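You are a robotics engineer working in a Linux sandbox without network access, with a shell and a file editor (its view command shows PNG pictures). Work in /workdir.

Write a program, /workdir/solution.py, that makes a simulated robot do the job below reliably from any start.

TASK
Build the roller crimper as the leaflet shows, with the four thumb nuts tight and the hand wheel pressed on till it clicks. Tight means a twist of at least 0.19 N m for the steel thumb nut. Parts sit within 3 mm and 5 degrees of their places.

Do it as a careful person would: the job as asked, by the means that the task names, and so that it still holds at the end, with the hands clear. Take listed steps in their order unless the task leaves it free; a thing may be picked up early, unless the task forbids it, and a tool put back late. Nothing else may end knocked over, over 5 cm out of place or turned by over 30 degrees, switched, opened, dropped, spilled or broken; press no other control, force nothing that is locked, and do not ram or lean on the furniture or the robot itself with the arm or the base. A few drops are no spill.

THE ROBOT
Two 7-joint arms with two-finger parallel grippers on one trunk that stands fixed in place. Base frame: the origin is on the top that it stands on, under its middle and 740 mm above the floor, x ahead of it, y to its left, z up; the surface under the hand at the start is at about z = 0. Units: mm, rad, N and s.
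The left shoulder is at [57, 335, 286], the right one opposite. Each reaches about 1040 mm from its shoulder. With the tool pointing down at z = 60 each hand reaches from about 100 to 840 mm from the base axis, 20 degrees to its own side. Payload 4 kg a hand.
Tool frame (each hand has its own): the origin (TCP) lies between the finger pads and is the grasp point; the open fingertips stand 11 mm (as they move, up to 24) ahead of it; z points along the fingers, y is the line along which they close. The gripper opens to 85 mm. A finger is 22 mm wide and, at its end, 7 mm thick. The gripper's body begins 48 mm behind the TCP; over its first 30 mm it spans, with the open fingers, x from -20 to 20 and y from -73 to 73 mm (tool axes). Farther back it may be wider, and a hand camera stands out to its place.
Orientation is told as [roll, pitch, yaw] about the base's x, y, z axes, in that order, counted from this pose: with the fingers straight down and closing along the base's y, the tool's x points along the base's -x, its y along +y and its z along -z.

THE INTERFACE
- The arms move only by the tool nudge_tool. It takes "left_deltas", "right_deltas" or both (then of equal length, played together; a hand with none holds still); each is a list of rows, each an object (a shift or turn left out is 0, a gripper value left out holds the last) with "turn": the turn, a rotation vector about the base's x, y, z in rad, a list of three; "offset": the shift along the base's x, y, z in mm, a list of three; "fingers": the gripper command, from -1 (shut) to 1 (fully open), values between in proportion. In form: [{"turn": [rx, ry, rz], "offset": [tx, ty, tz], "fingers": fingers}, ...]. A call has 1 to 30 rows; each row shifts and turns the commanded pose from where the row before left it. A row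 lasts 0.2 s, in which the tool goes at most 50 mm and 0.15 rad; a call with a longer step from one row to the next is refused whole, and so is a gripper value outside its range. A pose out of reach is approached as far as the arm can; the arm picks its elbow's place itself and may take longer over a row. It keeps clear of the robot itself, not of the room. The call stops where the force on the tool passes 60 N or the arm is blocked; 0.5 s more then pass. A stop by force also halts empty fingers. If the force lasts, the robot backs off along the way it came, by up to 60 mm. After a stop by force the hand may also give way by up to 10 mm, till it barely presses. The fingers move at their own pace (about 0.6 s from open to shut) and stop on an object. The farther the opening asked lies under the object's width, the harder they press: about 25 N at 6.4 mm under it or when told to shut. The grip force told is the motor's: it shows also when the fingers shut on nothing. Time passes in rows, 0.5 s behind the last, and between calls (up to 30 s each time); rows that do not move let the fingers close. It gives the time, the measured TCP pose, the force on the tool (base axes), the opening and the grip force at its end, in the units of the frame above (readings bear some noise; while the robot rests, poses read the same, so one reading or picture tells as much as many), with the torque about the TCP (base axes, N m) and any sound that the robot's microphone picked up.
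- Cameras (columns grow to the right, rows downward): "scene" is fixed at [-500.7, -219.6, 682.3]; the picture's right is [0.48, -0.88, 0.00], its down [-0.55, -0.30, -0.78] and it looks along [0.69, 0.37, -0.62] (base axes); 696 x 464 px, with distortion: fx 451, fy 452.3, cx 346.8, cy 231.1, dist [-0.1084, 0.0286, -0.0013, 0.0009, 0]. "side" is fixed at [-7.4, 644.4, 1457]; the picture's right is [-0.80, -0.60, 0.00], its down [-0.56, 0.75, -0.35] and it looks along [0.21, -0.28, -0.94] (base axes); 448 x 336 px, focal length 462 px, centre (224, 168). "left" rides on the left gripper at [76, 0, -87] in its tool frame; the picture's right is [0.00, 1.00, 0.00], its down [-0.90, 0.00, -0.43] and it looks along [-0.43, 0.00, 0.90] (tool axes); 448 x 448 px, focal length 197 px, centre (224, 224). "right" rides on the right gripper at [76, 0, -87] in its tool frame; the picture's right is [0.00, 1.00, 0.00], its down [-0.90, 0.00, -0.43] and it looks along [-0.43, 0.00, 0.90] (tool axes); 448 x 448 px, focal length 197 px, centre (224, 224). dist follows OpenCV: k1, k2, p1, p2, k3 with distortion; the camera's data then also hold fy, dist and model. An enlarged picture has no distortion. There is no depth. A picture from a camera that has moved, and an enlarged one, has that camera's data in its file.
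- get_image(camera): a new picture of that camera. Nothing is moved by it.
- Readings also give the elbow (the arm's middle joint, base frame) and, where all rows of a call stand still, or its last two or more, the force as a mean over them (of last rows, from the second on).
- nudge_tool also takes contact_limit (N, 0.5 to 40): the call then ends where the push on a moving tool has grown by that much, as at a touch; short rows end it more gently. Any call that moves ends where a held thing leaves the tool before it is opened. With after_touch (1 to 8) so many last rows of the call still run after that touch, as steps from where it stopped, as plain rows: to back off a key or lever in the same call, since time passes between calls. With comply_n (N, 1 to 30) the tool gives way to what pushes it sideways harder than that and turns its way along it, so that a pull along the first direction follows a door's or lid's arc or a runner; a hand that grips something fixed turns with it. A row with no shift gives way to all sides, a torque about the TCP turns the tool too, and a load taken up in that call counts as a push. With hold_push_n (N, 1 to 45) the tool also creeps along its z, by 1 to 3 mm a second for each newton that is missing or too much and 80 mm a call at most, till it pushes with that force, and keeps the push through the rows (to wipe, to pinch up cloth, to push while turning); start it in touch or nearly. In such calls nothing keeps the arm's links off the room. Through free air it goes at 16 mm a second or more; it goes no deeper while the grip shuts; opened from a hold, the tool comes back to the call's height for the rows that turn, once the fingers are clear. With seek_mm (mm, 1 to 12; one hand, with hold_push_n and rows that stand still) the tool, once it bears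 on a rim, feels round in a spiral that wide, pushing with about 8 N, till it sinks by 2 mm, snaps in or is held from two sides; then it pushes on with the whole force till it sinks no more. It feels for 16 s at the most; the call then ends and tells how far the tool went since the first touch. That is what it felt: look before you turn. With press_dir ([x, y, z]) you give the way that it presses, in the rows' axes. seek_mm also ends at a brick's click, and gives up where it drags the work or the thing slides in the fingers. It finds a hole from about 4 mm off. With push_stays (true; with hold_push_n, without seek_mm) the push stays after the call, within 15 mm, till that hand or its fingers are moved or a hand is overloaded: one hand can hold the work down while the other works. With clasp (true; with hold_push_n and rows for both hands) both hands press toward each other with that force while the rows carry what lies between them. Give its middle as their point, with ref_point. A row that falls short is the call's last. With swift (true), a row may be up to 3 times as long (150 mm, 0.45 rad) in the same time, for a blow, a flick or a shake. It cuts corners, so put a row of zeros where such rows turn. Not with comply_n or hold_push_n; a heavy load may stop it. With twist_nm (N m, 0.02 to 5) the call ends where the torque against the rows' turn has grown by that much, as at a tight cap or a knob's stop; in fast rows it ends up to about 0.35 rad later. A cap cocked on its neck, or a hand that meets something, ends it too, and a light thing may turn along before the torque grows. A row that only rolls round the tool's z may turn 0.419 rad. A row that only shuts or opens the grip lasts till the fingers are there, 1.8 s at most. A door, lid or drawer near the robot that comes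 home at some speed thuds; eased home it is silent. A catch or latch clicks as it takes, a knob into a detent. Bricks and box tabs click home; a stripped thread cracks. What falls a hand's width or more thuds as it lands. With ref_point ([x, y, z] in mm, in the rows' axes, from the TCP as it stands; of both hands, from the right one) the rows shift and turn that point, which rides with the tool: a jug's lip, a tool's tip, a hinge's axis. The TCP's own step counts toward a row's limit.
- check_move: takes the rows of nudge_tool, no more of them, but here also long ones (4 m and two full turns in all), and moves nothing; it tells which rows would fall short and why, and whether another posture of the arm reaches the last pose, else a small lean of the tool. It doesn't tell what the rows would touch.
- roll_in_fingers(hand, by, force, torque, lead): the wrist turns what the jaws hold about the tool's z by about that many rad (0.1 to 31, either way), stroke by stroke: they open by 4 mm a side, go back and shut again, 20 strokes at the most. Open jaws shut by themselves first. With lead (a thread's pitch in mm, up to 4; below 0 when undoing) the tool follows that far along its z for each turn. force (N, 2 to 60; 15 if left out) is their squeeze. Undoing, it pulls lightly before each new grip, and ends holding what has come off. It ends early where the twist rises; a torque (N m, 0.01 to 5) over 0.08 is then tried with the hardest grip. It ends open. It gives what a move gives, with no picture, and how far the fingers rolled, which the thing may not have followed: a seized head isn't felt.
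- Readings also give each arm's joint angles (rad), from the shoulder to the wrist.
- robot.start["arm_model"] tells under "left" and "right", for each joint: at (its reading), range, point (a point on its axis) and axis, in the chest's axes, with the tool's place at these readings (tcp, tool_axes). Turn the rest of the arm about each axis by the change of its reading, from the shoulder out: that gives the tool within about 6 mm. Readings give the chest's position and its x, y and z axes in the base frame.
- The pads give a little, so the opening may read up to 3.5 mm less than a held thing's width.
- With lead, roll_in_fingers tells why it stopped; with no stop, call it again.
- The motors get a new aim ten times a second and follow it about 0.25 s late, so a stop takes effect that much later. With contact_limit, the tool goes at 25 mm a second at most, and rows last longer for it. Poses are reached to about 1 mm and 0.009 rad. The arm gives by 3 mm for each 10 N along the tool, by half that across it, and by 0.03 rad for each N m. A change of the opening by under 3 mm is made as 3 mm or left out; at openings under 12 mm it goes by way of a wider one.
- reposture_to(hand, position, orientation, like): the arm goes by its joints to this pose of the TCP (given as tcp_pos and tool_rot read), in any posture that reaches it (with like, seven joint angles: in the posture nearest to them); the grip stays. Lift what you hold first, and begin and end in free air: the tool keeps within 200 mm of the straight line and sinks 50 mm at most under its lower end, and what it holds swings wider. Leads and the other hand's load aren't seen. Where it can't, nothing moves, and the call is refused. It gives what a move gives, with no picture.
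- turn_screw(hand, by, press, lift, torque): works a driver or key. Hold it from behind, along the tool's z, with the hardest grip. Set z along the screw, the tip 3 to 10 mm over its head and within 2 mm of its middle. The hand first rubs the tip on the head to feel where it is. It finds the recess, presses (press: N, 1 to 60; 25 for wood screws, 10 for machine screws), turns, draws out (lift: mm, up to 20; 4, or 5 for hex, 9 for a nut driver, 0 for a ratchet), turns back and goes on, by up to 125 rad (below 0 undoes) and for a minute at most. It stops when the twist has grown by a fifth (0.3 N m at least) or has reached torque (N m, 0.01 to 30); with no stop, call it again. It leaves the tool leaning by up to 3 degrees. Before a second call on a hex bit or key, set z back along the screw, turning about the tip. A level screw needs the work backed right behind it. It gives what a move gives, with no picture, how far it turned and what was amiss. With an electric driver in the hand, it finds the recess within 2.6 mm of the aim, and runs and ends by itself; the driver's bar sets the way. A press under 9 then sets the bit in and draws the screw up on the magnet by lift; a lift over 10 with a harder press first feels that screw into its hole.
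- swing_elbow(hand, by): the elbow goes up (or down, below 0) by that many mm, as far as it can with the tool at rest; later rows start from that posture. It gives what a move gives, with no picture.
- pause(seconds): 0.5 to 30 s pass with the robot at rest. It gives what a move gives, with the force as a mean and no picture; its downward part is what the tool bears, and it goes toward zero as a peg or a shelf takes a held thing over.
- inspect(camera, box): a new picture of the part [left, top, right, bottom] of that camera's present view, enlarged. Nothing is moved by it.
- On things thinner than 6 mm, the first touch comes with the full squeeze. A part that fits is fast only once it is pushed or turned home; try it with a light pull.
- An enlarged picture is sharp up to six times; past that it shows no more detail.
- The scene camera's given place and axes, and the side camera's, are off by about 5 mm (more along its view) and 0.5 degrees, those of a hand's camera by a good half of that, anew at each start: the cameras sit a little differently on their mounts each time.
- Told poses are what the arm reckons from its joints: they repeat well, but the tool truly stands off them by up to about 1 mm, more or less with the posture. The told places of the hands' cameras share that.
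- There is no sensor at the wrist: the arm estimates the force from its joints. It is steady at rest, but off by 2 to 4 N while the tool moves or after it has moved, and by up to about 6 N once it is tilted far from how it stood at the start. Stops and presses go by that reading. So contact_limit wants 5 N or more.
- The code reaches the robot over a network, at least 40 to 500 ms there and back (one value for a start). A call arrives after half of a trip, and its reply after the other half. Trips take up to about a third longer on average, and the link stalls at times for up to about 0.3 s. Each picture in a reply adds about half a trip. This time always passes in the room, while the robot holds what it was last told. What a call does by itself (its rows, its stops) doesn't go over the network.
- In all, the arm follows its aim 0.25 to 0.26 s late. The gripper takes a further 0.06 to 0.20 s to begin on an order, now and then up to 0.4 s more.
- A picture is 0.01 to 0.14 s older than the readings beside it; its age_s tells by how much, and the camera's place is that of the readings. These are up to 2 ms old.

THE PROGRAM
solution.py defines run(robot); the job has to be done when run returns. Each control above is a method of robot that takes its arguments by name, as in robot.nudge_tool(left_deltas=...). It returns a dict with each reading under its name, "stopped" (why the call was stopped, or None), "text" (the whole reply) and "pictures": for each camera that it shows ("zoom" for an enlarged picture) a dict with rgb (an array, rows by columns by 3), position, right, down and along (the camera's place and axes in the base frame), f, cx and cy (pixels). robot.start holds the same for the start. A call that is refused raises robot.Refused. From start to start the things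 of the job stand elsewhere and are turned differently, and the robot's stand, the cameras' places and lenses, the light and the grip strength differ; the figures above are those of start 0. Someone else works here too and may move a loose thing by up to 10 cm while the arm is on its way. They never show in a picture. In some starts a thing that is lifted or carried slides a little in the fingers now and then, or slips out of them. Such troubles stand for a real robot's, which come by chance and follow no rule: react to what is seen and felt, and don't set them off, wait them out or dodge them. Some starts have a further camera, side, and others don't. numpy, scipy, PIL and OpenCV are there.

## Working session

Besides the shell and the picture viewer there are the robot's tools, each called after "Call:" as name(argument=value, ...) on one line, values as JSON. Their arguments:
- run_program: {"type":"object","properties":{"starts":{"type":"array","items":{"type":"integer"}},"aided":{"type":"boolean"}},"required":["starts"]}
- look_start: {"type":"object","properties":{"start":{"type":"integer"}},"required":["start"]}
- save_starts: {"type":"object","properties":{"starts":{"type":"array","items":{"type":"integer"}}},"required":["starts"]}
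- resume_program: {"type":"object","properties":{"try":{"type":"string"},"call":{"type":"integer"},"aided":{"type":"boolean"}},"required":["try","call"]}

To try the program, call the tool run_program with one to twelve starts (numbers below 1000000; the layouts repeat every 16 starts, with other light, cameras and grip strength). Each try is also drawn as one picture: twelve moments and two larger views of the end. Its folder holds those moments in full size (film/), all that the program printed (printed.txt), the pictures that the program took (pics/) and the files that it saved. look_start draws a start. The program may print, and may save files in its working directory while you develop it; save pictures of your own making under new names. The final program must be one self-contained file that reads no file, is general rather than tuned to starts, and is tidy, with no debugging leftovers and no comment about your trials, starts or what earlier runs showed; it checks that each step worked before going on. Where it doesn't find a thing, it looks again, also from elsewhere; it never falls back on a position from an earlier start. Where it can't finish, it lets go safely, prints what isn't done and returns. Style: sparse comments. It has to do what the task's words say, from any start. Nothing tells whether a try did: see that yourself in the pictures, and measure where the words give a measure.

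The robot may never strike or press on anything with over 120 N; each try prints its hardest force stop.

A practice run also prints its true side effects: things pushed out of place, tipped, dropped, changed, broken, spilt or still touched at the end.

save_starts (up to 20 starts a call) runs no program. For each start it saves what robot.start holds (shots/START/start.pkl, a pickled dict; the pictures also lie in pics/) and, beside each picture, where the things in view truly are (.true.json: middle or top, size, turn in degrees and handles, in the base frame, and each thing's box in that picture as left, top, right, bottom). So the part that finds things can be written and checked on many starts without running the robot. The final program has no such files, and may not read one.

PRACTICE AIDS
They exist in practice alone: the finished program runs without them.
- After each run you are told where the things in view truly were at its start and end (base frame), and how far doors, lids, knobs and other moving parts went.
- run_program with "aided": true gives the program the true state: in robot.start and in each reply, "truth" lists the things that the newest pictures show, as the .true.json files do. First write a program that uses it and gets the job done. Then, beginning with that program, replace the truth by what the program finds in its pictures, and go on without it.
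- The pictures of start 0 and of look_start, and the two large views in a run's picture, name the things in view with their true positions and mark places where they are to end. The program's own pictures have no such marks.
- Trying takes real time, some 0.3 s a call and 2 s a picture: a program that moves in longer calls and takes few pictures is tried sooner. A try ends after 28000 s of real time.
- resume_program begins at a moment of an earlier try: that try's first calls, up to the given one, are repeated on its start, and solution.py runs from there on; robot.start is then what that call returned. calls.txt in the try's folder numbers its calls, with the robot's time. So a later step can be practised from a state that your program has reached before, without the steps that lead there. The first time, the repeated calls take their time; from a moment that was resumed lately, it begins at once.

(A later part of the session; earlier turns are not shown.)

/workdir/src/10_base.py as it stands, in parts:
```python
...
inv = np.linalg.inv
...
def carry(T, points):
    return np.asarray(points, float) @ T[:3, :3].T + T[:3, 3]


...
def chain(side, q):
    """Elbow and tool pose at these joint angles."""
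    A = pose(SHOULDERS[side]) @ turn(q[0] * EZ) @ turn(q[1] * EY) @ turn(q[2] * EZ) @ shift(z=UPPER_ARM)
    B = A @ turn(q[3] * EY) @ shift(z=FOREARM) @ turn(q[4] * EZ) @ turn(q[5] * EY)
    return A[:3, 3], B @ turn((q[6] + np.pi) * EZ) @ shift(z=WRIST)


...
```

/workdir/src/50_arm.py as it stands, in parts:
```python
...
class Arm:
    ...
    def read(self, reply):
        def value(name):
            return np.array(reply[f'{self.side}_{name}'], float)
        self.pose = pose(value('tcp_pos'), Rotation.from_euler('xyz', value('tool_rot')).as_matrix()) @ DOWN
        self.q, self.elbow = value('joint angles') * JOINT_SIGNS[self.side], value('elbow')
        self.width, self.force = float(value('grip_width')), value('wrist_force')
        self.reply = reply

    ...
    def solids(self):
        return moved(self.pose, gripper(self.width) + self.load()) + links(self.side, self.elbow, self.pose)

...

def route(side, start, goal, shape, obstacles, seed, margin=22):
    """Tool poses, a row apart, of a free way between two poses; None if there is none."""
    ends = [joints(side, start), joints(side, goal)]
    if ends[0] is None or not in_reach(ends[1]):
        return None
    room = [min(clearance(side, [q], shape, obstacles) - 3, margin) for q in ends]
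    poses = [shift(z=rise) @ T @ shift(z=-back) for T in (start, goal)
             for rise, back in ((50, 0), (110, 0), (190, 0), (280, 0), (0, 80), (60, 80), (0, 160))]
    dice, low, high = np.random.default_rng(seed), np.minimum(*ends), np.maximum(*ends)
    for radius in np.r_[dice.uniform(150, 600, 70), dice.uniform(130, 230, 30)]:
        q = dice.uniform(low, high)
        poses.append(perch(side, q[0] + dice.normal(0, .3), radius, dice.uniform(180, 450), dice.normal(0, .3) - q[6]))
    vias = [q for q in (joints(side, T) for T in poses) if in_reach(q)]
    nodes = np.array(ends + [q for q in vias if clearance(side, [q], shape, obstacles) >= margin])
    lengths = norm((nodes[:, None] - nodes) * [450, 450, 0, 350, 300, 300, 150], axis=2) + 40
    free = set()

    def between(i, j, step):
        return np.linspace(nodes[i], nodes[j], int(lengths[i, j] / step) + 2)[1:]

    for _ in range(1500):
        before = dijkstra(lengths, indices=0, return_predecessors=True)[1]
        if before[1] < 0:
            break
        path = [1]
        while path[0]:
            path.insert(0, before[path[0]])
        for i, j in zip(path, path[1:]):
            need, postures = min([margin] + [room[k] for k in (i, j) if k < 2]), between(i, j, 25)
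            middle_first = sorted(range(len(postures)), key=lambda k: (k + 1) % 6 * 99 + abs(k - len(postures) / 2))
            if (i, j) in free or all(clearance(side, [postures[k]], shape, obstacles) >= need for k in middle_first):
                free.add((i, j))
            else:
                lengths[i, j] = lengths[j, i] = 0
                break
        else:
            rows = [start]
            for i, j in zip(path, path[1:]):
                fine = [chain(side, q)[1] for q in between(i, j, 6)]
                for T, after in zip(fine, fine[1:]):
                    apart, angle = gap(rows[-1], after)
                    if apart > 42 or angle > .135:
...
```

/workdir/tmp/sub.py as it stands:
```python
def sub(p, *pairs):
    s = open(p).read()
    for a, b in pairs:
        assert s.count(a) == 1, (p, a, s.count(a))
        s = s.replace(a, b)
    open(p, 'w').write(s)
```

```bash
cd /workdir && cat src/60_bench.py src/65_survey.py
```

```text
# ---------------------------------------------------------------- moving about the bench

def wall(y):
    return box((0, y + 500, 0), (2000, 500, 2000))


class Bench:
    """What is known about the table, and how the arms get about on it."""
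    HEADROOM = box((0, 0, -50), (2000, 2000, 105))

    def __init__(self, robot):
        self.robot = robot
        self.arms = [Arm(robot, side) for side in SHOULDERS]
        self.tints = {}
        self.plate, self.edges = None, None
        self.fixtures, self.walls = POST + column('left') + column('right'), []
        self.loose, self.fitted, self.cradles = [], [], {}
        self.perches = {side: [] for side in SHOULDERS}
        self.setbacks = 0

    def other(self, arm):
        return self.arms[arm is self.arms[0]]

    def built(self):
        pegs = [] if self.plate is None else moved(self.plate, PEGS)
        return pegs + [solid for part in self.fitted for solid in part.solids()]

    def scenery(self, but=None):
        return self.fixtures + self.built() + [s for part in self.loose if part is not but for s in part.solids()]

    def stands(self):
        """The plate itself and the cradles."""
        cradles = {part.kind: part.cradle() for part in self.loose if part.kind.cradled}
        solids = [cradle.solids()[0] for cradle in {**cradles, **self.cradles}.values() if cradle.score > SURE]
        return moved(self.plate, [SLAB]) + [(T, half + (3, 4, 0), 0) for T, half, _ in solids]

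    def view(self, camera, picture, of_load=False):
        blind = list(self.fixtures)
        for arm in self.arms:
            own = moved(arm.pose, fingers(arm.width) + ([] if of_load else arm.load()))
            blind += own if arm.side == camera else arm.solids()
        blind = [s for s in blind if distance([s], np.array([picture['position']]))[0] > 0]
        mounts = {arm.side: arm.mount for arm in self.arms}
        view = View(picture, self.tints.get(camera), mounts.get(camera, np.eye(4)), blind)
        self.tints[camera] = view.table
        return view

    def look(self, arm, solids=(), margin=0., of_load=False):
        """A view of the hand's camera, enlarged to hold these solids."""
        points = np.vstack([hull_points(solid, margin) for solid in solids]) if solids else None
        return self.view(arm.side, arm.picture(points), of_load)

    def room(self, arm, poses, width, obstacles):
        postures = [joints(arm.side, T) for T in poses]
        if not all(map(in_reach, postures)):
            return -np.inf
        return clearance(arm.side, postures, hand(round(width)), obstacles + self.walls)

    def way(self, arm, goal, alone=False):
        """A free route, if possible with a wide berth for the other arm, as the robot itself insists on that."""
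        other = [] if alone else self.other(arm).solids()
        shape, obstacles = beads(gripper(arm.width) + arm.load()), self.scenery() + self.walls + [self.HEADROOM]
        widest = np.clip(self.room(arm, [arm.aim, goal], arm.width, other) - 25, 0, 35) if other else 0
        for berth in sorted({widest, 0}, reverse=True):
            grown = [(T, half + berth, radius and radius + berth) for T, half, radius in other]
            rows = route(arm.side, arm.aim, goal, shape, obstacles + grown, self.setbacks)
            if rows:
                return rows
        return None

    def room_from_shoulder(self, arm, poses):
        """How far the arm stays from where the other one rises."""
        shoulder = SHOULDERS[self.other(arm).side]
        return self.room(arm, poses, 40, [rod(shoulder, shoulder + 400 * EZ, 55)])

    def unwind(self, arm):
        """Undoes a twist between the shoulder's first and third joints, with the upper arm upright."""
        spots = [T for T in self.perches[arm.side] if joints(arm.side, T)[1] < .1 and abs(joints(arm.side, T)[0]) < 1.7
                 and self.room(arm, [T], 85, self.other(arm).solids()) > 60]
        for T in sorted(spots, key=lambda T: gap(T, arm.pose)[0])[:6:2]:
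            rows = self.way(arm, T)
            if rows and arm.play(rows):
                print('unwind', arm.side, arm.q)  #dbg
                with suppress(self.robot.Refused):
                    return arm.reposture(T)

    def go(self, arm, goal, width=None):
        arm.relax()
        if abs(arm.q[2]) > 1:
            self.unwind(arm)
        start, rows = arm.aim, self.way(arm, goal)
        if not rows:
            raise Trouble(f'the {arm.side} arm finds no free way')
        if not arm.play(rows, width):
            print('held up', arm.q, joints(arm.side, goal), arm.pose[:3, 3], goal[:3, 3]); tell(arm, 'why')  #dbg
            reached = np.argmin([np.dot(gap(T, arm.pose), (1, 300)) for T in rows])
            arm.line(rows[reached - 3] if reached > 2 else start)
            raise Trouble(f'the {arm.side} arm was held up on its way')
        arm.relax()

    def travel(self, arm, goal, width=None, then=()):
        """Goes to a pose by a free way; the other arm makes room for that and for the poses in then."""
        rows = self.way(arm, goal, alone=True) or []
        self.park(self.other(arm), self.reaching(arm, [arm.pose, *rows[::4], goal, *then]))
        self.go(arm, goal, width)

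    def look_from(self, arm, T, solids=(), margin=0.):
        """A view from this pose, or None if the arm does not get there."""
        try:
            self.travel(arm, T, 85)
        except Trouble as trouble:
            print(f'Looking from elsewhere: {trouble}.')
            self.setbacks += 1
            return None
        return self.look(arm, solids, margin)

    @contextmanager
    def visit(self, arm, above, goal, width=None):
        """Brings the hand to a pose above its goal, and back there afterwards whatever has happened."""
        self.travel(arm, above, width, [goal])
        try:
            yield
        finally:
            arm.line(pose(above[:3, 3], arm.aim[:3, :3]), 25)

    def park(self, arm, busy):
        """Takes an idle arm well away from the solids in busy."""
        def room(T):
            return clearance(arm.side, [joints(arm.side, T)], hand(85), busy)

        here = room(arm.pose) if joints(arm.side, arm.pose) is not None else 0
        if here < 110:
            options = [(.05 * gap(T, arm.pose)[0] - min(room(T), 200), T) for T in self.perches[arm.side]]
            for _, T in sorted(options, key=lambda option: option[0])[:6]:
                if room(T) > here + 10 and self.way(arm, T):
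                    return self.go(arm, T)

    def reaching(self, arm, poses):
        """The solids of this arm at these tool poses."""
        return [solid for T in poses if joints(arm.side, T) is not None for solid in
                moved(T, gripper(40)) + links(arm.side, chain(arm.side, joints(arm.side, T))[0], T)]

    def overview(self):
        """More and more views of the table, the later ones from high above whatever may stand on it."""
        views = [self.view(camera, picture) for camera, picture in self.robot.start['pictures'].items()]
        for arm in self.arms:
            arm.line(shift(z=max(390 - arm.pose[2, 3], 0)) @ arm.aim, 45)
            x, y = (arm.pose[:3, 3] - SHOULDERS[arm.side])[:2]
            arm.reposture(perch(arm.side, np.arctan2(y, x), 340, 390))
        yield views
        self.walls = [box((0, 0, 0), (2000, 2000, 290))]
        for azimuth, roll, arm in itertools.product((0, .6, -.6), (1.5, -1.5), self.arms):
            T = perch(arm.side, azimuth, 420, 390, roll)
            view = self.way(arm, T) and self.look_from(arm, T)
            if view:
                views.append(view)
                yield views

    def get_bearings(self):
        for views in self.overview():
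            plate = find_plate(views)
            leaflet = None if plate is None else find_leaflet(views, plate)
            if leaflet is not None:
                break
        else:
            raise Trouble('the base plate and the leaflet are not found')
        self.plate = plate
        self.edges = low, high = find_table(views, plate)
        high[1] = min(high[1], (inv(plate) @ leaflet)[1, 3] + LEAFLET_DEPTH)
        self.fixtures += leaflet_solids(leaflet)
        self.walls = moved(plate, [wall(high[1] - 10), box((low[0] - 600, 0, 0), (500, 2000, 2000)),
                                   box((high[0] + 600, 0, 0), (500, 2000, 2000)),
                                   box((0, low[1] - 650, 0), (2000, 500, 2000))])
        for arm in self.arms:
            perches = [perch(arm.side, a, radius) for a in np.arange(-2.7, 2.8, .3) for radius in (280, 440, 600)]
            self.perches[arm.side] = [T for T in perches if self.room(arm, [T], 85, self.scenery()) > 35]
        return views

    def calibrate(self, arm):
        """Measures the plate's pose and the seat of this hand's camera from three sides."""
        for height in (205, 220, 235, 250):
            poses = [facing(arm.side, carry(self.plate, (0, -10, height)), roll) for roll in (-1.7, 0, 1.7)]
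            views = list(filter(None, (self.look_from(arm, T, moved(self.plate, [SLAB]), 5) for T in poses)))
            if len(views) < 3:
                continue
            plate, mount, share = calibrate(views, self.plate)
            print('calibrate', arm.side, round(share, 2))  #dbg
            if share > .6:
                self.plate, arm.mount = plate, mount
                return
            plate = find_plate(views + [self.look(arm)])
            self.plate = self.plate if plate is None else plate
        raise Trouble('the base plate cannot be measured')


# ---------------------------------------------------------------- keeping track of the parts

SURE = .6
RIM = 30  # Searches leave out this strip along the table's edges at first, as walls and floor mimic parts.


def strain(side, T):
    """How awkward a tool pose is for the arm; infinite out of reach."""
    q = joints(side, T)
    if not in_reach(q) or q[5] < .2:
        return np.inf
    return .2 * abs(q[6]) + 2 * max(abs(q[6]) - 1.5, 0) + 3 * max(q[3] - 2.25, .7 - q[3], 0) + max(abs(q[4]) - 1, 0)


class Survey(Bench):
    """Knows where the loose parts lie, and finds those that have gone astray."""
    rim = RIM

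    @cached_property
    def cells(self):
        (x0, y0), (x1, y1) = self.edges
        cells = carry(self.plate, grid(np.arange(x0, x1, 25), np.arange(y0, y1, 25), [PLATE_TOP + 5]))
        return cells[self.on_table(cells)]

    def on_table(self, points, beside=()):
        local = carry(inv(self.plate), points)
        low, high = self.edges
        inside = ((local[:, :2] > low + self.rim / 1.5) & (local[:, :2] < high - self.rim)).all(1)
        inside[inside] = distance([*self.fixtures, *beside], points[inside] * [1, 1, 0]) > 3
        return inside

    def vacant(self, kind):
        return [seat for seat in SEATS[kind] if not any(
            part.kind is kind and gap(part.pose, self.plate @ seat)[0] < 5 for part in self.fitted)]

    def note(self, view):
        """Adds what the view shows to the list of loose parts; what is seen from afar counts only as a hint."""
        found = [Part(kind, T, score * np.interp(norm(T[:3, 3] - view.eye), (450, 800), (1, SURE)))
                 for kind in SEATS
                 for score, T in sightings(view, kind, lambda points: self.on_table(points, moved(self.plate, [SLAB])))]
        kept = []
        for part in sorted(self.loose + found, key=lambda part: -part.score):
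            apart = [gap(part.pose, other.pose)[0] for other in kept if other.kind is part.kind]
            if len(apart) < part.kind.count and not any(map(part.overlaps, kept)) and \
                    (part.score > SURE or min(apart, default=99) > 45):
                kept.append(part)
        self.loose = kept

    def around(self, point, radius):
        return np.exp(-(norm((self.cells - point)[:, :2], axis=1) / radius) ** 2)

    def tour(self, interest, count=16):
        """Views of the table's cells, those of most interest first."""
        scenery, lookouts = self.scenery(), []
        for arm, azimuth, radius, roll in itertools.product(self.arms, np.arange(-2.8, 2.9, .4), (260, 400, 540),
                                                            (-1.2, 0, 1.2)):
            T = perch(arm.side, azimuth, radius, 230, roll)
            if self.room(arm, [T], 85, scenery) > 30:
                local = carry(inv(T @ LENS), self.cells)
                seen = (np.abs(local[:, :2]).max(1) < 1.02 * local[:, 2]) & (local[:, 2] < 450)
                blind = self.fixtures + self.built()[len(PEGS):] + moved(T, fingers(85))
                seen[seen] = ~hidden(blind, (T @ LENS)[:3, 3], self.cells[seen], 12)
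                lookouts.append((arm, T, seen))
        while count and lookouts:
            gains = [interest @ seen / (1500 + gap(T, arm.pose)[0]) for arm, T, seen in lookouts]
            arm, T, seen = lookouts.pop(int(np.argmax(gains)))
            view = self.way(arm, T, alone=True) and self.look_from(arm, T)
            if view:
                yield view
                interest, count = np.where(seen, .15 * interest, interest), count - 1

    def take_stock(self):
        """Looks round until every part has been seen well."""
        hints = sum(4 * self.around(part.pose[:3, 3], 60) for part in self.loose if part.score <= SURE)
        tour = self.tour(self.around(self.plate[:3, 3], 600) + hints)
        while sum(part.score > SURE for part in self.loose) < sum(kind.count for kind in SEATS):
            view = next(tour, None)
            if view is None:
                break
            self.note(view)
            trace(self, 'stock', view, None, None, [p.kind.name[:5] for p in self.loose if p.score <= SURE], len(self.loose))  #dbg

    def evidence(self, view, kind):
        """One for pixels that have this kind's colour and no known look-alike, minus one for the bare ground."""
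        if kind.colour in ('steel', 'white', 'black'):
            alike, known = (PLAIN, DRIVE, NUT, DOUBLE, LOWER, WHEEL), moved(self.plate, PEGS)
        elif kind.colour in ('yellow', 'gold', 'wood'):
            alike = (DRIVE, TABLE, BUSH)
            known = moved(self.plate, MARKS) + ([] if kind is DRIVE else self.stands()[1:])
        else:
            alike, known = (kind, WHEEL), []
        parts = [part for part in self.fitted + self.loose if part.score > SURE]
        known += [solid for part in parts if part.kind in alike for solid in part.solids()]
        paint = view.colours['steel' if kind is DOUBLE else kind.colour] * view.free_of(known)
        bare = np.maximum(view.colours['table'], view.colours['green'])
        bare *= view.free_of([solid for part in parts for solid in part.solids()])
        low, high = self.edges
        beyond = view.free_of(moved(self.plate, [box((*(low + high) / 2, 10), (*(high - low - self.rim) / 2, 10))]))
        return (paint - bare * (1 - paint)) * view.clear * (1 - beyond)

    def patches(self, view, kind):
        """Lines of sight to the patches of colour that could be a stray part of this kind."""
        scale = view.scale(view.on_level(view.size[None] / 2, 0)[0])
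        small, wide = (np.ones((int(mm * scale) + 2 | 1,) * 2, np.uint8) for mm in (1.5, .1 * kind.size[0]))
        mask = (self.evidence(view, kind) > .5).astype(np.uint8)
        mask = cv2.morphologyEx(cv2.morphologyEx(mask, cv2.MORPH_OPEN, small), cv2.MORPH_CLOSE, wide)
        stats, middles = (a[1:] for a in cv2.connectedComponentsWithStats(mask)[2:])
        points, rays = view.on_level(middles, kind.rest), []
        for (_, _, w, h, area), point, ray, on in zip(stats, points, view.rays(middles), self.on_table(points)):
            scale = view.scale(point)
            if on and area > max(.15 * kind.size[0] * min(kind.size) * scale ** 2, 10) and \
                    max(w, h) / scale < 2 * norm(kind.size) + 60:
                rays.append((view.eye, ray))
        return rays

    def vantages(self, kind, point):
        """An arm and up to three poses from which its camera sees what lies round a point from different sides."""
        scenery, choices = self.scenery(), []
        blind = [solid for solid in scenery if distance([solid], point[None])[0] > 3]
        core = point + grid((-8, 8), (-8, 8), [8])
        rim = hull_points(rod(point, point + EZ, 20 + .6 * kind.size[0]))[::2]
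        sights = unit(np.array([(0, -.35, 1), (0, -.8, 1), (.5, -.2, 1), (-.5, -.2, 1), (0, 0, 1)]))
        for arm in self.arms:
            options, chosen, total = [], [], 0
            for azimuth, tilt, sight, more in itertools.product(CLOCK, (0, .35, -.35), sights, (0, 80)):
                back = carry(LENS, (225 + .4 * kind.size[0] + more) * sight)
                T = shift(*point) @ turn(azimuth * EZ) @ DOWN @ turn(tilt * EY) @ shift(*-back)
                cost, eye = strain(arm.side, T) + 3 * abs(tilt) + more / 80, (T @ LENS)[:3, 3]
                if cost < np.inf and T[2, 3] > 100 and self.room(arm, [T], 85, scenery) > 28:
                    local = carry(inv(T @ LENS), rim)
                    lost = hidden(moved(T, fingers(85)), eye, rim) | (np.abs(local[:, :2]).max(1) > 1.1 * local[:, 2])
                    cost += 10 * hidden(blind, eye, core).mean() + 10 * lost.mean()
                    options.append((cost, T, unit(eye - point)))
            for _ in range(12):
                if options and len(chosen) < 3:
                    costs = [cost + sum(.4 * gap(T, S)[1] + 14 * max(.75 - norm(way - other), 0) for S, other in chosen)
                             for cost, T, way in options]
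                    _, T, way = options.pop(int(np.argmin(costs)))
                    if self.way(arm, T, alone=True):
                        chosen, total = chosen + [(T, way)], total + min(costs) - 30
            choices.append((total + norm(arm.pose[:3, 3] - point) / 300, arm, [T for T, _ in chosen]))
        _, arm, poses = min(choices, key=lambda choice: choice[0])
        return arm, sorted(poses, key=lambda T: abs(joints(arm.side, T)[6] - arm.q[6]))

    def examine(self, kind, ray, height, source):
        """Looks from several sides at what lies on a line of sight; gives the part that fits it best, or None."""
        points, views = at_height(ray, np.arange(3., 140, 2)), []
        belief = -.004 * np.abs(points[:, 2] - height)
        arm, poses = self.vantages(kind, at_height(ray, height))
        for view in filter(None, (self.look_from(arm, T) for T in poses)):
            belief += view.sample(cv2.GaussianBlur(self.evidence(view, kind), (0, 0), 3), view.project(points))
            point = points[belief.argmax()]
            trace(self, 'wide', view, None, None, point, belief.max())  #dbg
            if views and belief.max() < -.3:
                return None
            if kind.size[0] < 100:
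                view = self.look(arm, [rod(point - 15 * EZ, point + 15 * EZ, 22 + .8 * kind.size[0])])
            views.append(view)
        if len(views) < 2:
            return None
        snapshot(self, kind, views, point, source)  #dbg
        return self.sort_out(kind, views, point, source)

    def identify(self, kind, views, point, source, former=None):
        evidence = [self.evidence(view, kind) for view in views]
        for view in views:
            view.hide(self.built())
        ground = [TABLETOP, *moved(self.plate, [SLAB])] + [solid for part in self.fitted for solid in part.solids()]
        part = locate(views, evidence, kind, point, ground, source, former)
        if kind in (WHEEL, DRIVE) and sum(pointing(view, kind, part.pose) for view in views) < 0:
            part.pose = part.pose @ turn(np.pi * EZ)
        for view in views:  #dbg
            trace(self, 'examine', view, kind, part.pose, kind.name, part.score, part.info, part.pose[:3, 3], part.pose[2, :3], 'askew' * part.askew)  #dbg
        return part

    def review(self, things, views, point):
        """Finds anew those of these things that lie near a point, where a falling part may have pushed them."""
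        near = [thing for thing in things if thing.kind.size[0] > 100 and norm(thing.pose[:3, 3] - point) < 200]
        for thing in near:
            thing.score = .5
        for thing in near:
            found = self.identify(thing.kind, views, thing.pose[:3, 3], point, thing)
            if found.score > .5:
                thing.pose, thing.askew, thing.score = found.pose, found.askew, .9

    def sort_out(self, kind, views, point, source):
        """The stray part that the views show; after a long one's fall its neighbours are looked over as well."""
        if kind.size[0] > 100:
            self.review([part for part in self.loose if part.kind is not kind], views, point)
        part = self.identify(kind, views, point, source)
        if kind.size[0] > 100 and part.score > .4:
            for view in views:
                view.hide(part.solids())
            self.review(self.cradles.values(), views, point)
        return part

    def suspects(self, kind, place):
        """Lines of sight along which a stray part may lie, each with its likely height."""
        def overviews():
            yield self.look(min(self.arms, key=lambda arm: norm(arm.pose[:3, 3] - place)))
            yield from itertools.islice(tour, 3)
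            yield self.view('scene', self.robot.get_image(camera='scene')['pictures']['scene'])
            yield from tour

        def remoteness(ray):
            return norm((at_height(ray, kind.rest) - place)[:2])

        for seat in self.vacant(kind):
            point = carry(self.plate, seat[:3, 3])
            if norm((point - place)[:2]) < 20 and place[2] > point[2] - 5:
                yield (point, EZ), point[2]
        tour, far = self.tour(.02 + self.around(place, 150)), []
        for i, view in enumerate(overviews()):
            far += self.patches(view, kind)
            trace(self, 'overview', view, None, None, [at_height(ray, kind.rest)[:2].round().tolist() for ray in far])  #dbg
            near = sorted((ray for ray in far if remoteness(ray) < 150 * (i + 1)), key=remoteness)
            far = [ray for ray in far if remoteness(ray) >= 150 * (i + 1)]
            yield from ((ray, kind.rest) for ray in near)

    def hunt(self, kind, place):
        """Finds a stray part however it lies, looking first round the place where it was last."""
        found, tried, enough = [], [], {'roller': .5, 'wheel': .42}.get(kind.form, SURE)
        for ray, height in self.suspects(kind, place):
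            point = at_height(ray, height)
            if sum(norm(point - other) < 20 + .2 * kind.size[0] for other in tried) < 2:
                tried.append(point)
                part = self.examine(kind, ray, height, place)
                if part and part.score > .4 and (part.score < SURE or norm((part.pose[:3, 3] - point)[:2]) > 70):
                    part = self.examine(kind, (part.pose[:3, 3], EZ), part.pose[2, 3], place) or part
                found += filter(None, [part])
                if len(tried) > 11 or any(part.score > enough for part in found):
                    break
        best = max(found, key=lambda part: part.score, default=None)
        if not best or best.score < .35:
            raise Lost(f'the {kind.name} is not found')
        best.score = 1. if best.score > enough else .5
        # A part that has come to rest at the far wall shows where that wall really is.
        back = max(carry(inv(self.plate), hull_points(solid))[:, 1].max() for solid in best.solids())
        if back > self.edges[1, 1] - RIM:
            self.walls[:1] = moved(self.plate, [wall(max(back + 1, self.edges[1, 1] - RIM / 2))])
        self.loose = [part for part in self.loose
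                      if not (part.overlaps(best) and (part.kind is kind or part.score < SURE))] + [best]
```

```bash
cd /workdir && cat src/80_job.py; cat tmp/t35.py; cat build.sh final.sh resume.sh tmp/x5.py
```

```text
# ---------------------------------------------------------------- the job

def entry(kind, seat):
    """How far above its seat a part is when it meets the studs, pins or grooves."""
    if kind.form == 'roller':
        return kind.half[1]
    return (PIN_TOP if kind in (TABLE, STOP) else STUD_TOP) - seat[2, 3] + kind.half[2]


class Job(Handling):

    def __init__(self, robot):
        super().__init__(robot)
        self.lead = None

    def sight_plate(self, arm):
        """The plate's pose as this hand's camera sees it from where it is."""
        view = self.look(arm, moved(self.plate, [SLAB]), 5)
        view.hide([solid for part in self.fitted + self.loose for solid in part.solids()])
        T, share, _ = fit([view], plate_outline, self.plate, [2.5, 2.5, .01, 1e-5, 1e-5, .01], 2.5)
        d = inv(self.plate) @ T  #dbg
        trace(self, 'plate', view, None, T, share, d[:2, 3], 1000 * rotvec(d)[2:])  #dbg
        return T if share > .5 else self.plate

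    def insert(self, arm, target, height):
        """Lowers the held part onto its target; height is where it must find its way in."""
        def left():
            return (inv(target) @ arm.held)[2, 3]

        def lower(limit):
            arm.line(shift(z=depth - 3 - left()) @ arm.aim, 3, contact_limit=limit)
            tell(arm, f'  on {(inv(target) @ arm.held)[:3, 3]}')  #dbg

        def caught():
            off = (arm.held - target)[:3, 3] * [1, 1, 0]
            if norm(off) < 2.5:
                return True
            play = arm.nudge(7 * unit(off))
            tell(arm, f'  wiggle {off} {play}')  #dbg
            arm.nudge(-7 * unit(off))
            return play < 3

        kind = arm.part.kind
        depth = height - 3.5 if kind is NUT else 2
        for x, y in (0, 0), (2, 0), (0, 2), (-2, 0), (0, -2):
            goal = target @ shift(x, y) @ inv(arm.held) @ arm.aim
            arm.line(shift(z=height + 4) @ goal, 10)
            arm.line(shift(z=height - 8 if kind is NUT else -1.5) @ goal, 2 if kind is NUT else 4, contact_limit=8)
            tell(arm, f'insert {x:.1f} {y:.1f} left {(inv(target) @ arm.held)[:3, 3]}')  #dbg
            for _ in range(3):
                if left() > depth:
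                    lower(12)
                before = left()
                if depth < before < height + 3:
                    arm.push(8, -EZ, seek_mm=2)
                    tell(arm, f'  seek {(inv(target) @ arm.held)[:3, 3]}')  #dbg
                if left() < depth + .5 and caught():
                    return
                if not depth + .5 < left() < before - 1.5:
                    break
            arm.line(shift(z=height + 4 - left()) @ arm.aim, 10)
        raise Trouble(f'the {kind.name} does not go on')

    def lay_in(self, arm, target, height):
        """Lowers a roller into its grooves, trying along its axis till it goes down between the blocks."""
        def left():
            return (inv(target) @ arm.held)[2, 3]

        for x in 0, 4, -4, 8, -8, 12, -12:
            goal = target @ shift(x) @ inv(arm.held) @ arm.aim
            arm.line(shift(z=height + 4) @ goal, 10)
            for limit in (8, 11):
                if left() > 2:
                    arm.line(shift(z=-1.5) @ goal, 4, contact_limit=limit)
                    tell(arm, f'insert {x:.1f} left {(inv(target) @ arm.held)[:3, 3]}')  #dbg
            if left() < 6 and self.centre(arm, target[:3, 0]):
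                arm.line(shift(z=-1 - max(left(), 3)) @ arm.aim, 1, contact_limit=8)
                tell(arm, f'  seated {(inv(target) @ arm.held)[:3, 3]}')  #dbg
                return
            arm.line(shift(z=height + 4 - left()) @ arm.aim, 10)
        raise Trouble(f'the {arm.part.kind.name} does not go in')

    def centre(self, arm, axis):
        """Feels for both ends of a roller's end play and goes to the middle; False if it is not between blocks."""
        raised, ends = shift(z=3) @ arm.pose, []
        for side in (1, -1):
            arm.line(raised, 2, rest=2)
            arm.line(shift(*7 * side * axis) @ raised, .7, contact_limit=5)
            ends.append((arm.pose - raised)[:3, 3] @ axis)
            tell(arm, f'  end {ends[-1]:.1f}')  #dbg
        arm.line(shift(*np.mean(ends) * axis) @ raised, 2, rest=3)
        return ends[0] - ends[1] < 8

    def stances(self, arm, point):
        """Upright tool poses over a nut, first those whose camera stays well clear of the other arm."""
        poses = [facing(arm.side, point, roll) for roll in (-.7, 0, .6, -1.3, 1.3)]
        return sorted(poses, key=lambda T: -min(self.room_from_shoulder(arm, [T]), 60))

    def poise(self, arm, point):
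        """Sets the open fingers upright round a nut."""
        for T in self.stances(arm, point):
            arm.relax()
            arm.line(T)
            apart, angle = gap(arm.pose, T)
            if apart < 4.5 and angle < .05:
                return
            print('poise', apart, angle)  #dbg
        raise Astray('the hand does not get onto a thumb nut', point)

    def tighten(self, arm, target, rise):
        """Runs down a nut that sits so far above its target, turns it as hard as the fingers can and tests it."""
        def roll(by, torque):
            nonlocal rolled
            top = max(rise - rolled / (2 * np.pi), 0) + NUT.half[2]
            self.poise(arm, carry(target, (0, 0, top - NUT.bite + fingertip(NUT.size[0]))))
            arm.use('roll_in_fingers', by=by, force=20, torque=torque, lead=1)
            rolled += arm.reply['fingers rolled']
            if arm.reply['stopped'] or by < 7: print(f'   rolled {rolled:.1f} of {rise:.1f} q {arm.q}', torque, arm.reply['stopped'])  #dbg
            if arm.width < NUT.size[0] - 5:
                arm.grip(35)
                raise Astray('the fingers find no thumb nut to turn', target[:3, 3])
            return 'torque' in (arm.reply['stopped'] or '')

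        rolled = 0
        for _ in range(4):
            for _ in range(6 if rolled < 30 else 2):
                if roll(7.5, .3):
                    break
            roll(1.5, .45)
            if roll(1, .25) and rolled > 2 * np.pi * (rise - 3):
                return
        raise Astray('a thumb nut does not come tight', target[:3, 3])

    def press_on(self, arm, target):
        """Slides the wheel over the drive roller's stub and presses until it clicks."""
        def left():
            return (inv(target) @ arm.held)[0, 3]

        out = target[:3, 0]
        goal = target @ inv(arm.held) @ arm.aim
        arm.line(shift(*17 * out) @ goal, 10)
        arm.line(shift(*-3 * out) @ goal, 2, contact_limit=7)
        tell(arm, f'wheel {(inv(target) @ arm.held)[:3, 3]}')  #dbg
        if left() > 6:
            arm.push(10, -out, seek_mm=5)
            tell(arm, f'seek {(inv(target) @ arm.held)[:3, 3]}')  #dbg
        for force in (15, 19, 22, 26, 31, 38):
            if 'heard' in arm.reply['text'] or not -12 < left() < 8:
                break
            arm.push(force, -out, 8)
            tell(arm, f'press {force} {(inv(target) @ arm.held)[:3, 3]}')  #dbg
        if 'heard' not in arm.reply['text'] or left() > 8:
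            arm.line(shift(*(20 - left()) * out) @ arm.aim, 4)
            raise Trouble('the hand wheel does not click on')
        # The press has bent the arm and taken up the roller's end play; both are undone.
        back = arm.nudge(max(arm.force @ out / 2.5, 1.5) * out)
        for _ in range(16):
            if back < 1.5:
                back += arm.nudge(out)
        tell(arm, f'settled {(inv(target) @ arm.held)[:3, 3]}')  #dbg

    def seen_seated(self, arm, part):
        kind = part.kind
        view = self.look(arm, part.solids(), 12)
        view.hide(self.built())
        T = sweep([view], kind, [part.pose], grid(*[np.arange(-4, 5)] * 2, [0]), 1)[0]
        T, share, _ = fit([view], kind.outline, T, [2, 2, 1, .01, .01, 1e-4 if kind.form == 'ring' else .02], 1.5)
        d = inv(part.pose) @ T  #dbg
        trace(self, 'confirm', view, kind, T, share, d[:3, 3], 1000 * rotvec(d))  #dbg
        return share > .45 and gap(T, part.pose)[0] < 6

    def claim(self, kind):
        """Takes care of a part that is found lying in a vacant seat; False if there is none."""
        for part, seat in itertools.product(self.loose, self.vacant(kind)):
            target = self.plate @ seat
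            off = inv(target) @ part.pose
            rise = np.clip(off[2, 3], 0, entry(kind, seat)) if kind is NUT else 0
            if part.kind is kind and kind is not WHEEL and norm(off[:3, 3] - rise * EZ) < 3.5 and off[2, 2] > .98 and \
                    (kind.form == 'ring' or abs(off[0, 0]) > .99):
                print('claim', off[:3, 3])  #dbg
                self.loose.remove(part)
                if kind is NUT:
                    top = target[:3, 3] + 70 * EZ
                    arm = min(self.arms, key=lambda arm: strain(arm.side, facing(arm.side, top)))
                    with self.visit(arm, self.stances(arm, top)[0], facing(arm.side, target[:3, 3]), 35):
                        self.tighten(arm, self.sight_plate(arm) @ seat, rise)
                self.fitted.append(Part(kind, target))
                return True
        return False

    def deliver(self, arm, seat, spin):
        """Brings the held part to a seat and fits it there."""
        kind = arm.part.kind
        goal = self.plate @ seat @ spin @ inv(arm.grasp)
        height, top = entry(kind, seat), STUD_TOP + 28 - seat[2, 3] + kind.half[2]
        if kind is WHEEL:
            height, goal = -4, shift(*24 * self.plate[:3, 0]) @ goal
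        with self.visit(arm, shift(z=top) @ goal, goal):
            arm.line(shift(z=height + 12) @ goal, 20, rest=1)
            self.in_hand(arm)
            if not self.delivery(arm, kind, inv(arm.grasp), arm.span, [seat], -2):
                return
            target = self.sight_plate(arm) @ seat @ spin
            if kind is WHEEL:
                self.press_on(arm, target)
            elif kind.form == 'roller':
                self.lay_in(arm, target, height)
            else:
                self.insert(arm, target, height)
            rise = (inv(target) @ arm.held)[2, 3]
            arm.let_go(10 if kind is NUT else 8)
            if kind is NUT:
                self.tighten(arm, target, rise)
        part = Part(kind, self.plate @ seat)
        if kind not in (NUT, WHEEL) and not self.seen_seated(arm, part):
            raise Astray(f'the {kind.name} is not seen in its seat', part.pose[:3, 3])
        self.fitted.append(part)

    def advance(self, kind):
        """Fits one part, or at least brings it a step nearer to that."""
        arm = next((arm for arm in self.arms if arm.part), None)
        if not arm:
            if self.lead is not None or not any(part.kind is kind for part in self.loose):
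                self.hunt(kind, self.plate[:3, 3] if self.lead is None else self.lead)
                self.lead = None
            if self.claim(kind):
                return
            arm = self.fetch(kind)
        promising = arm.part.upright and self.setbacks < 2
        way = promising and self.delivery(arm, kind, inv(arm.grasp), arm.span, self.vacant(kind))
        if way:
            self.deliver(arm, *way[1:])
        else:
            self.pass_on(arm)

    def step(self, kind):
        """Fills the seats of one kind of part."""
        losses = 0
        for _ in range(24 + 3 * kind.count):
            if not self.vacant(kind):
                return
            self.rim = 0 if losses % 2 else RIM
            try:
                mark(self, kind.name)  #dbg
                self.advance(kind)
            except (Trouble, self.robot.Refused) as trouble:
                print(f'Trying again: {trouble}.')
                self.lead = None if isinstance(trouble, Lost) else getattr(trouble, 'place', self.lead)
                self.setbacks += 1
                losses += isinstance(trouble, Lost)
                if losses > 3:
                    break
        if self.vacant(kind):
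            raise Trouble(f'the {kind.name} could not be fitted')

    def prepare(self):
        for view in self.get_bearings():
            self.note(view)
        for arm in self.arms:
            self.calibrate(arm)
        self.take_stock()

    def finish(self):
        """Sets down what is still held, and takes the hands well away from the work."""
        for arm in self.arms:
            if arm.part:
                with self.despite_trouble():
                    self.pass_on(arm)
            if arm.part:
                with self.despite_trouble():
                    self.release_below(arm)
            if self.plate is not None:
                with self.despite_trouble():
                    self.park(arm, self.built())

    @contextmanager
    def despite_trouble(self):
        try:
            yield
        except (Trouble, self.robot.Refused) as trouble:
            print(f'While finishing: {trouble}.')


def run(robot):
    job = Job(robot)
    try:
        job.prepare()
        for kind in SEATS:
            job.step(kind)
        print('The roller crimper is built.')
    except (Trouble, robot.Refused) as trouble:
        undone = [kind.name for kind in SEATS if job.plate is None or job.vacant(kind)]
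        print(f'Stopped: {trouble}. Not fitted: {", ".join(undone)}.')
    job.finish()
import time; exec(open('solution.py').read())
class R:
    Refused=Exception
    start=pickle.load(open('shots/0/start.pkl','rb'))
S=pickle.load(open('runs/066_start256/states.pkl','rb'))
b=Job(R); restore(b,S[418]); print([(p.kind.name,p.pose[:3,3],p.score) for p in b.loose], b.edges, b.plate[:3,3], b.plate[:2,0])
for a in b.arms: a.pose=a.aim; a.elbow=chain(a.side,joints(a.side,a.aim))[0]
restore(b,S[582]); print([a.aim[:3,3] for a in b.arms], b.lead, carry(inv(b.plate),b.lead))
for a in b.arms: a.pose=a.aim; a.elbow=chain(a.side,joints(a.side,a.aim))[0]
part=Part(NUT,shift(-96,0,7)); b.loose.append(part); b.tried=[]
plan=b.plan(part); arm=plan.arm; print(arm.side,plan.cost,plan.hover[:3,3],plan.tool[:3,2])
b.loose.remove(part); arm.part,arm.span,arm.grasp=part,plan.span,inv(plan.grasp); arm.pose=arm.aim=plan.hover; arm.width=plan.span
for place in itertools.islice(b.free_places(arm),12):
    rows=b.way(arm,over(place@inv(arm.grasp)),alone=True)
    if rows:
        P=np.array([(T@arm.grasp)[:3,3] for T in rows]); L=carry(inv(b.plate),P)
        print(place[:3,3].round(),len(rows),'top',P[:,2].max().round(),'edge',np.minimum(L[:,:2]-b.edges[0],b.edges[1]-L[:,:2]).min().round(), P[::4].round().tolist())
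#!/bin/bash
# usage: build.sh [dev files appended]
cd /workdir; cat src/*.py "$@" > solution.py; python3 -c "compile(open('solution.py').read(),'s','exec')" && wc -l solution.py
#!/bin/bash
# the program without its development lines
cd /workdir; cat src/*.py | grep -v '#dbg' > solution.py; python3 -c "compile(open('solution.py').read(),'s','exec')" && wc -l solution.py
#!/bin/bash
# usage: resume.sh run call devfile   -> embeds saved state
cd /workdir; python3 - "$1" "$2" > tmp/_state.py <<'EOP'
import pickle,sys
print("\nCALL = %s\nSTATE = pickle.loads(bytes.fromhex('%s'))"%(sys.argv[2],pickle.dumps(pickle.load(open(f'runs/{sys.argv[1]}/states.pkl','rb'))[int(sys.argv[2])]).hex()))
EOP
./build.sh tmp/dbg.py tmp/_state.py tmp/x5.py "${@:3}"


def logged(b, work):
    import contextlib, traceback
    with open('log.txt', 'w', buffering=1) as f, contextlib.redirect_stdout(f):
        try: work(); print('DONE')
        except Exception as e: traceback.print_exc(file=f); print('FAILED', repr(e))
    dump(b)
    L = open('log.txt').read().split('\n')
    print('\n'.join([l[:90] for l in L if l.startswith('Trying')][:4] + L[-2:-1]))
def run(robot):
    b = Job(Counted(robot))
    logged(b, lambda: (b.prepare(), [b.step(k) for k in SEATS], b.finish()))
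```

```bash
cd /workdir && cp -r src tmp/src_v9 && cat > tmp/e1.py <<'EOF'
exec(open('tmp/sub.py').read())
sub('src/50_arm.py',
 ('''def route(side, start, goal, shape, obstacles, seed, margin=22):
    """Tool poses, a row apart, of a free way between two poses; None if there is none."""''',
  '''def route(side, start, goal, shape, obstacles, seed, toll, margin=22):
    """Tool poses, a row apart, of a free way between two poses, or None; toll weighs the places on it."""'''),
 ('''    free = set()
''', '''    halfway = np.array([[chain(side, (a + b) / 2)[1][:3, 3] for b in nodes] for a in nodes]) if toll else None
    costs, free = lengths * (toll(halfway) if toll else 1), set()
'''),
 ('dijkstra(lengths, indices=0', 'dijkstra(costs, indices=0'),
 ('lengths[i, j] = lengths[j, i] = 0', 'costs[i, j] = costs[j, i] = 0'))
EOF
grep -n "def chain" -A25 src/10_base.py; grep -n "def joints" -A32 src/10_base.py; grep -n "POST\b" -A3 src/*.py | head -40; grep -n "def carry" -A4 src/10_base.py
```

```text
254:def chain(side, q):
255-    """Elbow and tool pose at these joint angles."""
256-    A = pose(SHOULDERS[side]) @ turn(q[0] * EZ) @ turn(q[1] * EY) @ turn(q[2] * EZ) @ shift(z=UPPER_ARM)
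257-    B = A @ turn(q[3] * EY) @ shift(z=FOREARM) @ turn(q[4] * EZ) @ turn(q[5] * EY)
258-    return A[:3, 3], B @ turn((q[6] + np.pi) * EZ) @ shift(z=WRIST)
259-
260-
261-def links(side, elbow, T):
262-    wrist = T[:3, 3] - WRIST * T[:3, 2]
263-    return [rod(SHOULDERS[side], elbow + 45 * unit(elbow - SHOULDERS[side]), 55), rod(elbow, wrist, 50)]
236:def joints(side, T):
237-    """Joint angles for a tool pose with the elbow up, or None out of reach."""
238-    w = T[:3, 3] - WRIST * T[:3, 2] - SHOULDERS[side]
239-    bend = (w @ w - UPPER_ARM ** 2 - FOREARM ** 2) / (2 * UPPER_ARM * FOREARM)
240-    if abs(bend) > .95:
241-        return None
242-    q1, q4 = np.arctan2(w[1], w[0]), np.arccos(bend)
243-    q2 = np.arctan2(norm(w[:2]), w[2]) - np.arctan2(FOREARM * np.sin(q4), UPPER_ARM + FOREARM * bend)
244-    M = inv(turn(q1 * EZ) @ turn((q2 + q4) * EY)) @ T
245-    s = 1 if M[0, 2] >= 0 else -1
246-    return np.array([q1, q2, 0, q4, np.arctan2(s * M[1, 2], s * M[0, 2]), s * np.arccos(np.clip(M[2, 2], -1, 1)),
247-                     np.arctan2(-s * M[2, 1], s * M[2, 0])])
248-
249-
250-def in_reach(q):
251-    return q is not None and (np.abs(q) <= JOINT_LIMITS).all()
252-
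253-
254-def chain(side, q):
255-    """Elbow and tool pose at these joint angles."""
256-    A = pose(SHOULDERS[side]) @ turn(q[0] * EZ) @ turn(q[1] * EY) @ turn(q[2] * EZ) @ shift(z=UPPER_ARM)
257-    B = A @ turn(q[3] * EY) @ shift(z=FOREARM) @ turn(q[4] * EZ) @ turn(q[5] * EY)
258-    return A[:3, 3], B @ turn((q[6] + np.pi) * EZ) @ shift(z=WRIST)
259-
260-
261-def links(side, elbow, T):
262-    wrist = T[:3, 3] - WRIST * T[:3, 2]
263-    return [rod(SHOULDERS[side], elbow + 45 * unit(elbow - SHOULDERS[side]), 55), rod(elbow, wrist, 50)]
src/10_base.py:195:POST = [rod((0, 0, 0), (0, 0, 92), 49), box((-18, 0, 101), (96, 31, 14)), rod((-82, 0, 88), (-82, 0, 128), 33),
src/10_base.py-196-        rod((0, 0, 110), (-170, 0, 730), 19), rod((-168, 0, 720), (-168, 0, 890), 23),
src/10_base.py-197-        box((-130, 0, 850), (70, 110, 65))]
src/10_base.py-198-
--
src/60_bench.py:18:        self.fixtures, self.walls = POST + column('left') + column('right'), []
src/60_bench.py-19-        self.loose, self.fitted, self.cradles = [], [], {}
src/60_bench.py-20-        self.perches = {side: [] for side in SHOULDERS}
src/60_bench.py-21-        self.setbacks = 0
63:def carry(T, points):
64-    return np.asarray(points, float) @ T[:3, :3].T + T[:3, 3]
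65-
66-
67-def unit(v):
```

```bash
cd /workdir && cat > tmp/e1.py <<'EOF'
exec(open('tmp/sub.py').read())
sub('src/50_arm.py',
 ('''def route(side, start, goal, shape, obstacles, seed, margin=22):
    """Tool poses, a row apart, of a free way between two poses; None if there is none."""''',
  '''def route(side, start, goal, shape, obstacles, seed, toll, margin=22):
    """Tool poses, a row apart, of a free way between two poses, or None; toll tells which places to shun."""'''),
 ('''    free = set()
''', '''    tolls = np.array([toll(chain(side, q)[1][:3, 3]) for q in nodes])
    costs, free = lengths * (1 + tolls[:, None] + tolls), set()
'''),
 ('dijkstra(lengths, indices=0', 'dijkstra(costs, indices=0'),
 ('lengths[i, j] = lengths[j, i] = 0', 'costs[i, j] = costs[j, i] = 0'),
 ('dice.uniform(180, 450)', 'dice.uniform(130, 450)'))
sub('src/60_bench.py',
 ('''        other = [] if alone else self.other(arm).solids()
''','''        def toll(point):
            """A load is kept low and away from the table's edges, where a slip does least harm."""
            if not arm.part:
                return 0
            inset = np.min((carry(inv(self.plate), point)[:2] - self.edges) * [[1], [-1]])
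            return max(point[2] - 170, 0) / 100 + max(150 - inset, 0) / 100

        other = [] if alone else self.other(arm).solids()
'''),
 ('obstacles + grown, self.setbacks)', 'obstacles + grown, self.setbacks, toll)'))
EOF
./build.sh tmp/dbg.py; time python3 tmp/t35.py | cut -c1-150; python3 tmp/e1.py; ./build.sh tmp/dbg.py; time python3 tmp/t35.py | cut -c1-330
```

```text
2331 solution.py
[('feed table', array([477.32, 501.2 ,  20.  ]), np.float64(0.7862647771835327)), ('hand wheel', array([ 210.65, -189.32,   30.3 ]), np.float64(0.7310
 [ 620.  380.]] [366.42 128.19   0.  ] [-0.71 -0.71]
[array([432.97, 800.  , 340.  ]), array([ -54.6, -125.5,  399.6])] [ -60.7  -120.61  378.21] [ 477.78 -126.75  378.21]
right 12.56992745878812 [-189.16    0.    108.63] [ 0.72  0.   -0.7 ]
[275. -98.   7.] 34 top 383.0 edge 29.0 [[-191.0, -12.0, 125.0], [-211.0, -84.0, 266.0], [-173.0, -122.0, 343.0], [-44.0, -124.0, 383.0], [7.0, -101.0
[151. -81.   7.] 32 top 326.0 edge 86.0 [[-178.0, -8.0, 121.0], [-155.0, -56.0, 235.0], [-120.0, -127.0, 311.0], [-82.0, -151.0, 310.0], [-36.0, -144.
[115. 131.   7.] 35 top 387.0 edge 26.0 [[-190.0, -11.0, 121.0], [-212.0, -72.0, 245.0], [-210.0, -136.0, 330.0], [-128.0, -133.0, 353.0], [-72.0, -14
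[151. 167.   7.] 37 top 387.0 edge 30.0 [[-189.0, -9.0, 118.0], [-210.0, -63.0, 234.0], [-208.0, -133.0, 330.0], [-147.0, -128.0, 347.0], [-71.0, -142
[ 98. 114.   7.] 34 top 391.0 edge 26.0 [[-190.0, -11.0, 121.0], [-213.0, -74.0, 248.0], [-211.0, -136.0, 330.0], [-53.0, -141.0, 363.0], [-8.0, -77.0
[239. 326.   7.] 39 top 326.0 edge 77.0 [[-180.0, -5.0, 111.0], [-170.0, -38.0, 199.0], [-147.0, -89.0, 273.0], [-119.0, -151.0, 322.0], [-48.0, -115.
[169. -98.   7.] 32 top 326.0 edge 88.0 [[-178.0, -7.0, 121.0], [-154.0, -55.0, 235.0], [-119.0, -126.0, 311.0], [-82.0, -150.0, 311.0], [-32.0, -142.
[ 80. 131.   7.] 35 top 391.0 edge 25.0 [[-190.0, -11.0, 121.0], [-213.0, -72.0, 245.0], [-211.0, -136.0, 330.0], [-56.0, -145.0, 364.0], [-14.0, -80.
2339 solution.py
[('feed table', array([477.32, 501.2 ,  20.  ]), np.float64(0.7862647771835327)), ('hand wheel', array([ 210.65, -189.32,   30.3 ]), np.float64(0.7310042977333069)), ('depth stop', array([731.1 , 395.24,  26.  ]), np.float64(0.6088122725486755))] [[-650. -430.]
 [ 620.  380.]] [366.42 128.19   0.  ] [-0.71 -0.71]
[array([432.97, 800.  , 340.  ]), array([ -54.6, -125.5,  399.6])] [ -60.7  -120.61  378.21] [ 477.78 -126.75  378.21]
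right 12.56992745878812 [-189.16    0.    108.63] [ 0.72  0.   -0.7 ]
[275. -98.   7.] 33 top 185.0 edge 99.0 [[-167.0, -16.0, 113.0], [-112.0, -107.0, 177.0], [-55.0, -131.0, 180.0], [35.0, -111.0, 156.0], [75.0, -84.0, 152.0], [148.0, -42.0, 159.0], [247.0, -32.0, 156.0], [337.0, -62.0, 147.0], [337.0, -62.0, 97.0]]
[151. -81.   7.] 45 top 260.0 edge 117.0 [[-180.0, 0.0, 129.0], [-155.0, -21.0, 140.0], [-116.0, -74.0, 142.0], [-86.0, -126.0, 139.0], [-69.0, -141.0, 176.0], [-44.0, -159.0, 260.0], [58.0, -111.0, 146.0], [76.0, -106.0, 140.0], [109.0, -96.0, 130.0], [147.0, -86.0, 118.0], [191.0, -80.0, 105.0], [223.0, -81.0, 97.0]]
[115. 131.   7.] 47 top 182.0 edge 99.0 [[-180.0, 0.0, 129.0], [-162.0, -22.0, 140.0], [-131.0, -75.0, 142.0], [-104.0, -128.0, 140.0], [-90.0, -153.0, 137.0], [-6.0, -133.0, 182.0], [36.0, -118.0, 176.0], [97.0, -114.0, 169.0], [158.0, -127.0, 161.0], [196.0, -101.0, 164.0], [206.0, 57.0, 157.0], [184.0, 158.0, 109.0]]
[151. 167.   7.] 50 top 182.0 edge 107.0 [[-180.0, 0.0, 129.0], [-162.0, -18.0, 140.0], [-131.0, -65.0, 142.0], [-105.0, -111.0, 141.0], [-83.0, -148.0, 137.0], [-24.0, -130.0, 165.0], [39.0, -114.0, 162.0], [103.0, -103.0, 123.0], [155.0, 46.0, 128.0], [182.0, 102.0, 118.0], [191.0, 120.0, 99.0], [201.0, 144.0, 92.0], [222.0, 1
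[ 98. 114.   7.] 47 top 182.0 edge 98.0 [[-180.0, 0.0, 129.0], [-161.0, -23.0, 140.0], [-131.0, -76.0, 142.0], [-104.0, -129.0, 140.0], [-90.0, -153.0, 137.0], [-8.0, -134.0, 182.0], [35.0, -119.0, 176.0], [95.0, -113.0, 169.0], [157.0, -125.0, 161.0], [192.0, -99.0, 163.0], [190.0, 54.0, 149.0], [162.0, 147.0, 100.0]]
[239. 326.   7.] 61 top 182.0 edge 109.0 [[-180.0, 0.0, 129.0], [-163.0, -16.0, 140.0], [-134.0, -56.0, 142.0], [-110.0, -98.0, 142.0], [-87.0, -137.0, 139.0], [-61.0, -140.0, 146.0], [15.0, -130.0, 182.0], [74.0, -106.0, 143.0], [119.0, -66.0, 127.0], [178.0, 81.0, 125.0], [179.0, 106.0, 114.0], [172.0, 132.0, 101.0], [177.0, 1
[169. -98.   7.] 45 top 260.0 edge 118.0 [[-180.0, 0.0, 129.0], [-154.0, -21.0, 140.0], [-115.0, -74.0, 142.0], [-84.0, -126.0, 139.0], [-67.0, -139.0, 176.0], [-41.0, -157.0, 260.0], [61.0, -111.0, 148.0], [83.0, -106.0, 141.0], [120.0, -98.0, 131.0], [160.0, -93.0, 119.0], [209.0, -93.0, 105.0], [240.0, -98.0, 97.0]]
[ 80. 131.   7.] 47 top 182.0 edge 97.0 [[-180.0, 0.0, 129.0], [-162.0, -22.0, 140.0], [-132.0, -75.0, 142.0], [-106.0, -129.0, 140.0], [-91.0, -154.0, 137.0], [-10.0, -135.0, 182.0], [31.0, -119.0, 176.0], [92.0, -113.0, 168.0], [153.0, -124.0, 161.0], [185.0, -97.0, 163.0], [180.0, 60.0, 152.0], [148.0, 160.0, 105.0]]
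real	0m20.086s
user	0m19.858s
sys	0m0.130s

real	0m16.964s
user	0m16.999s
sys	0m0.053s
```

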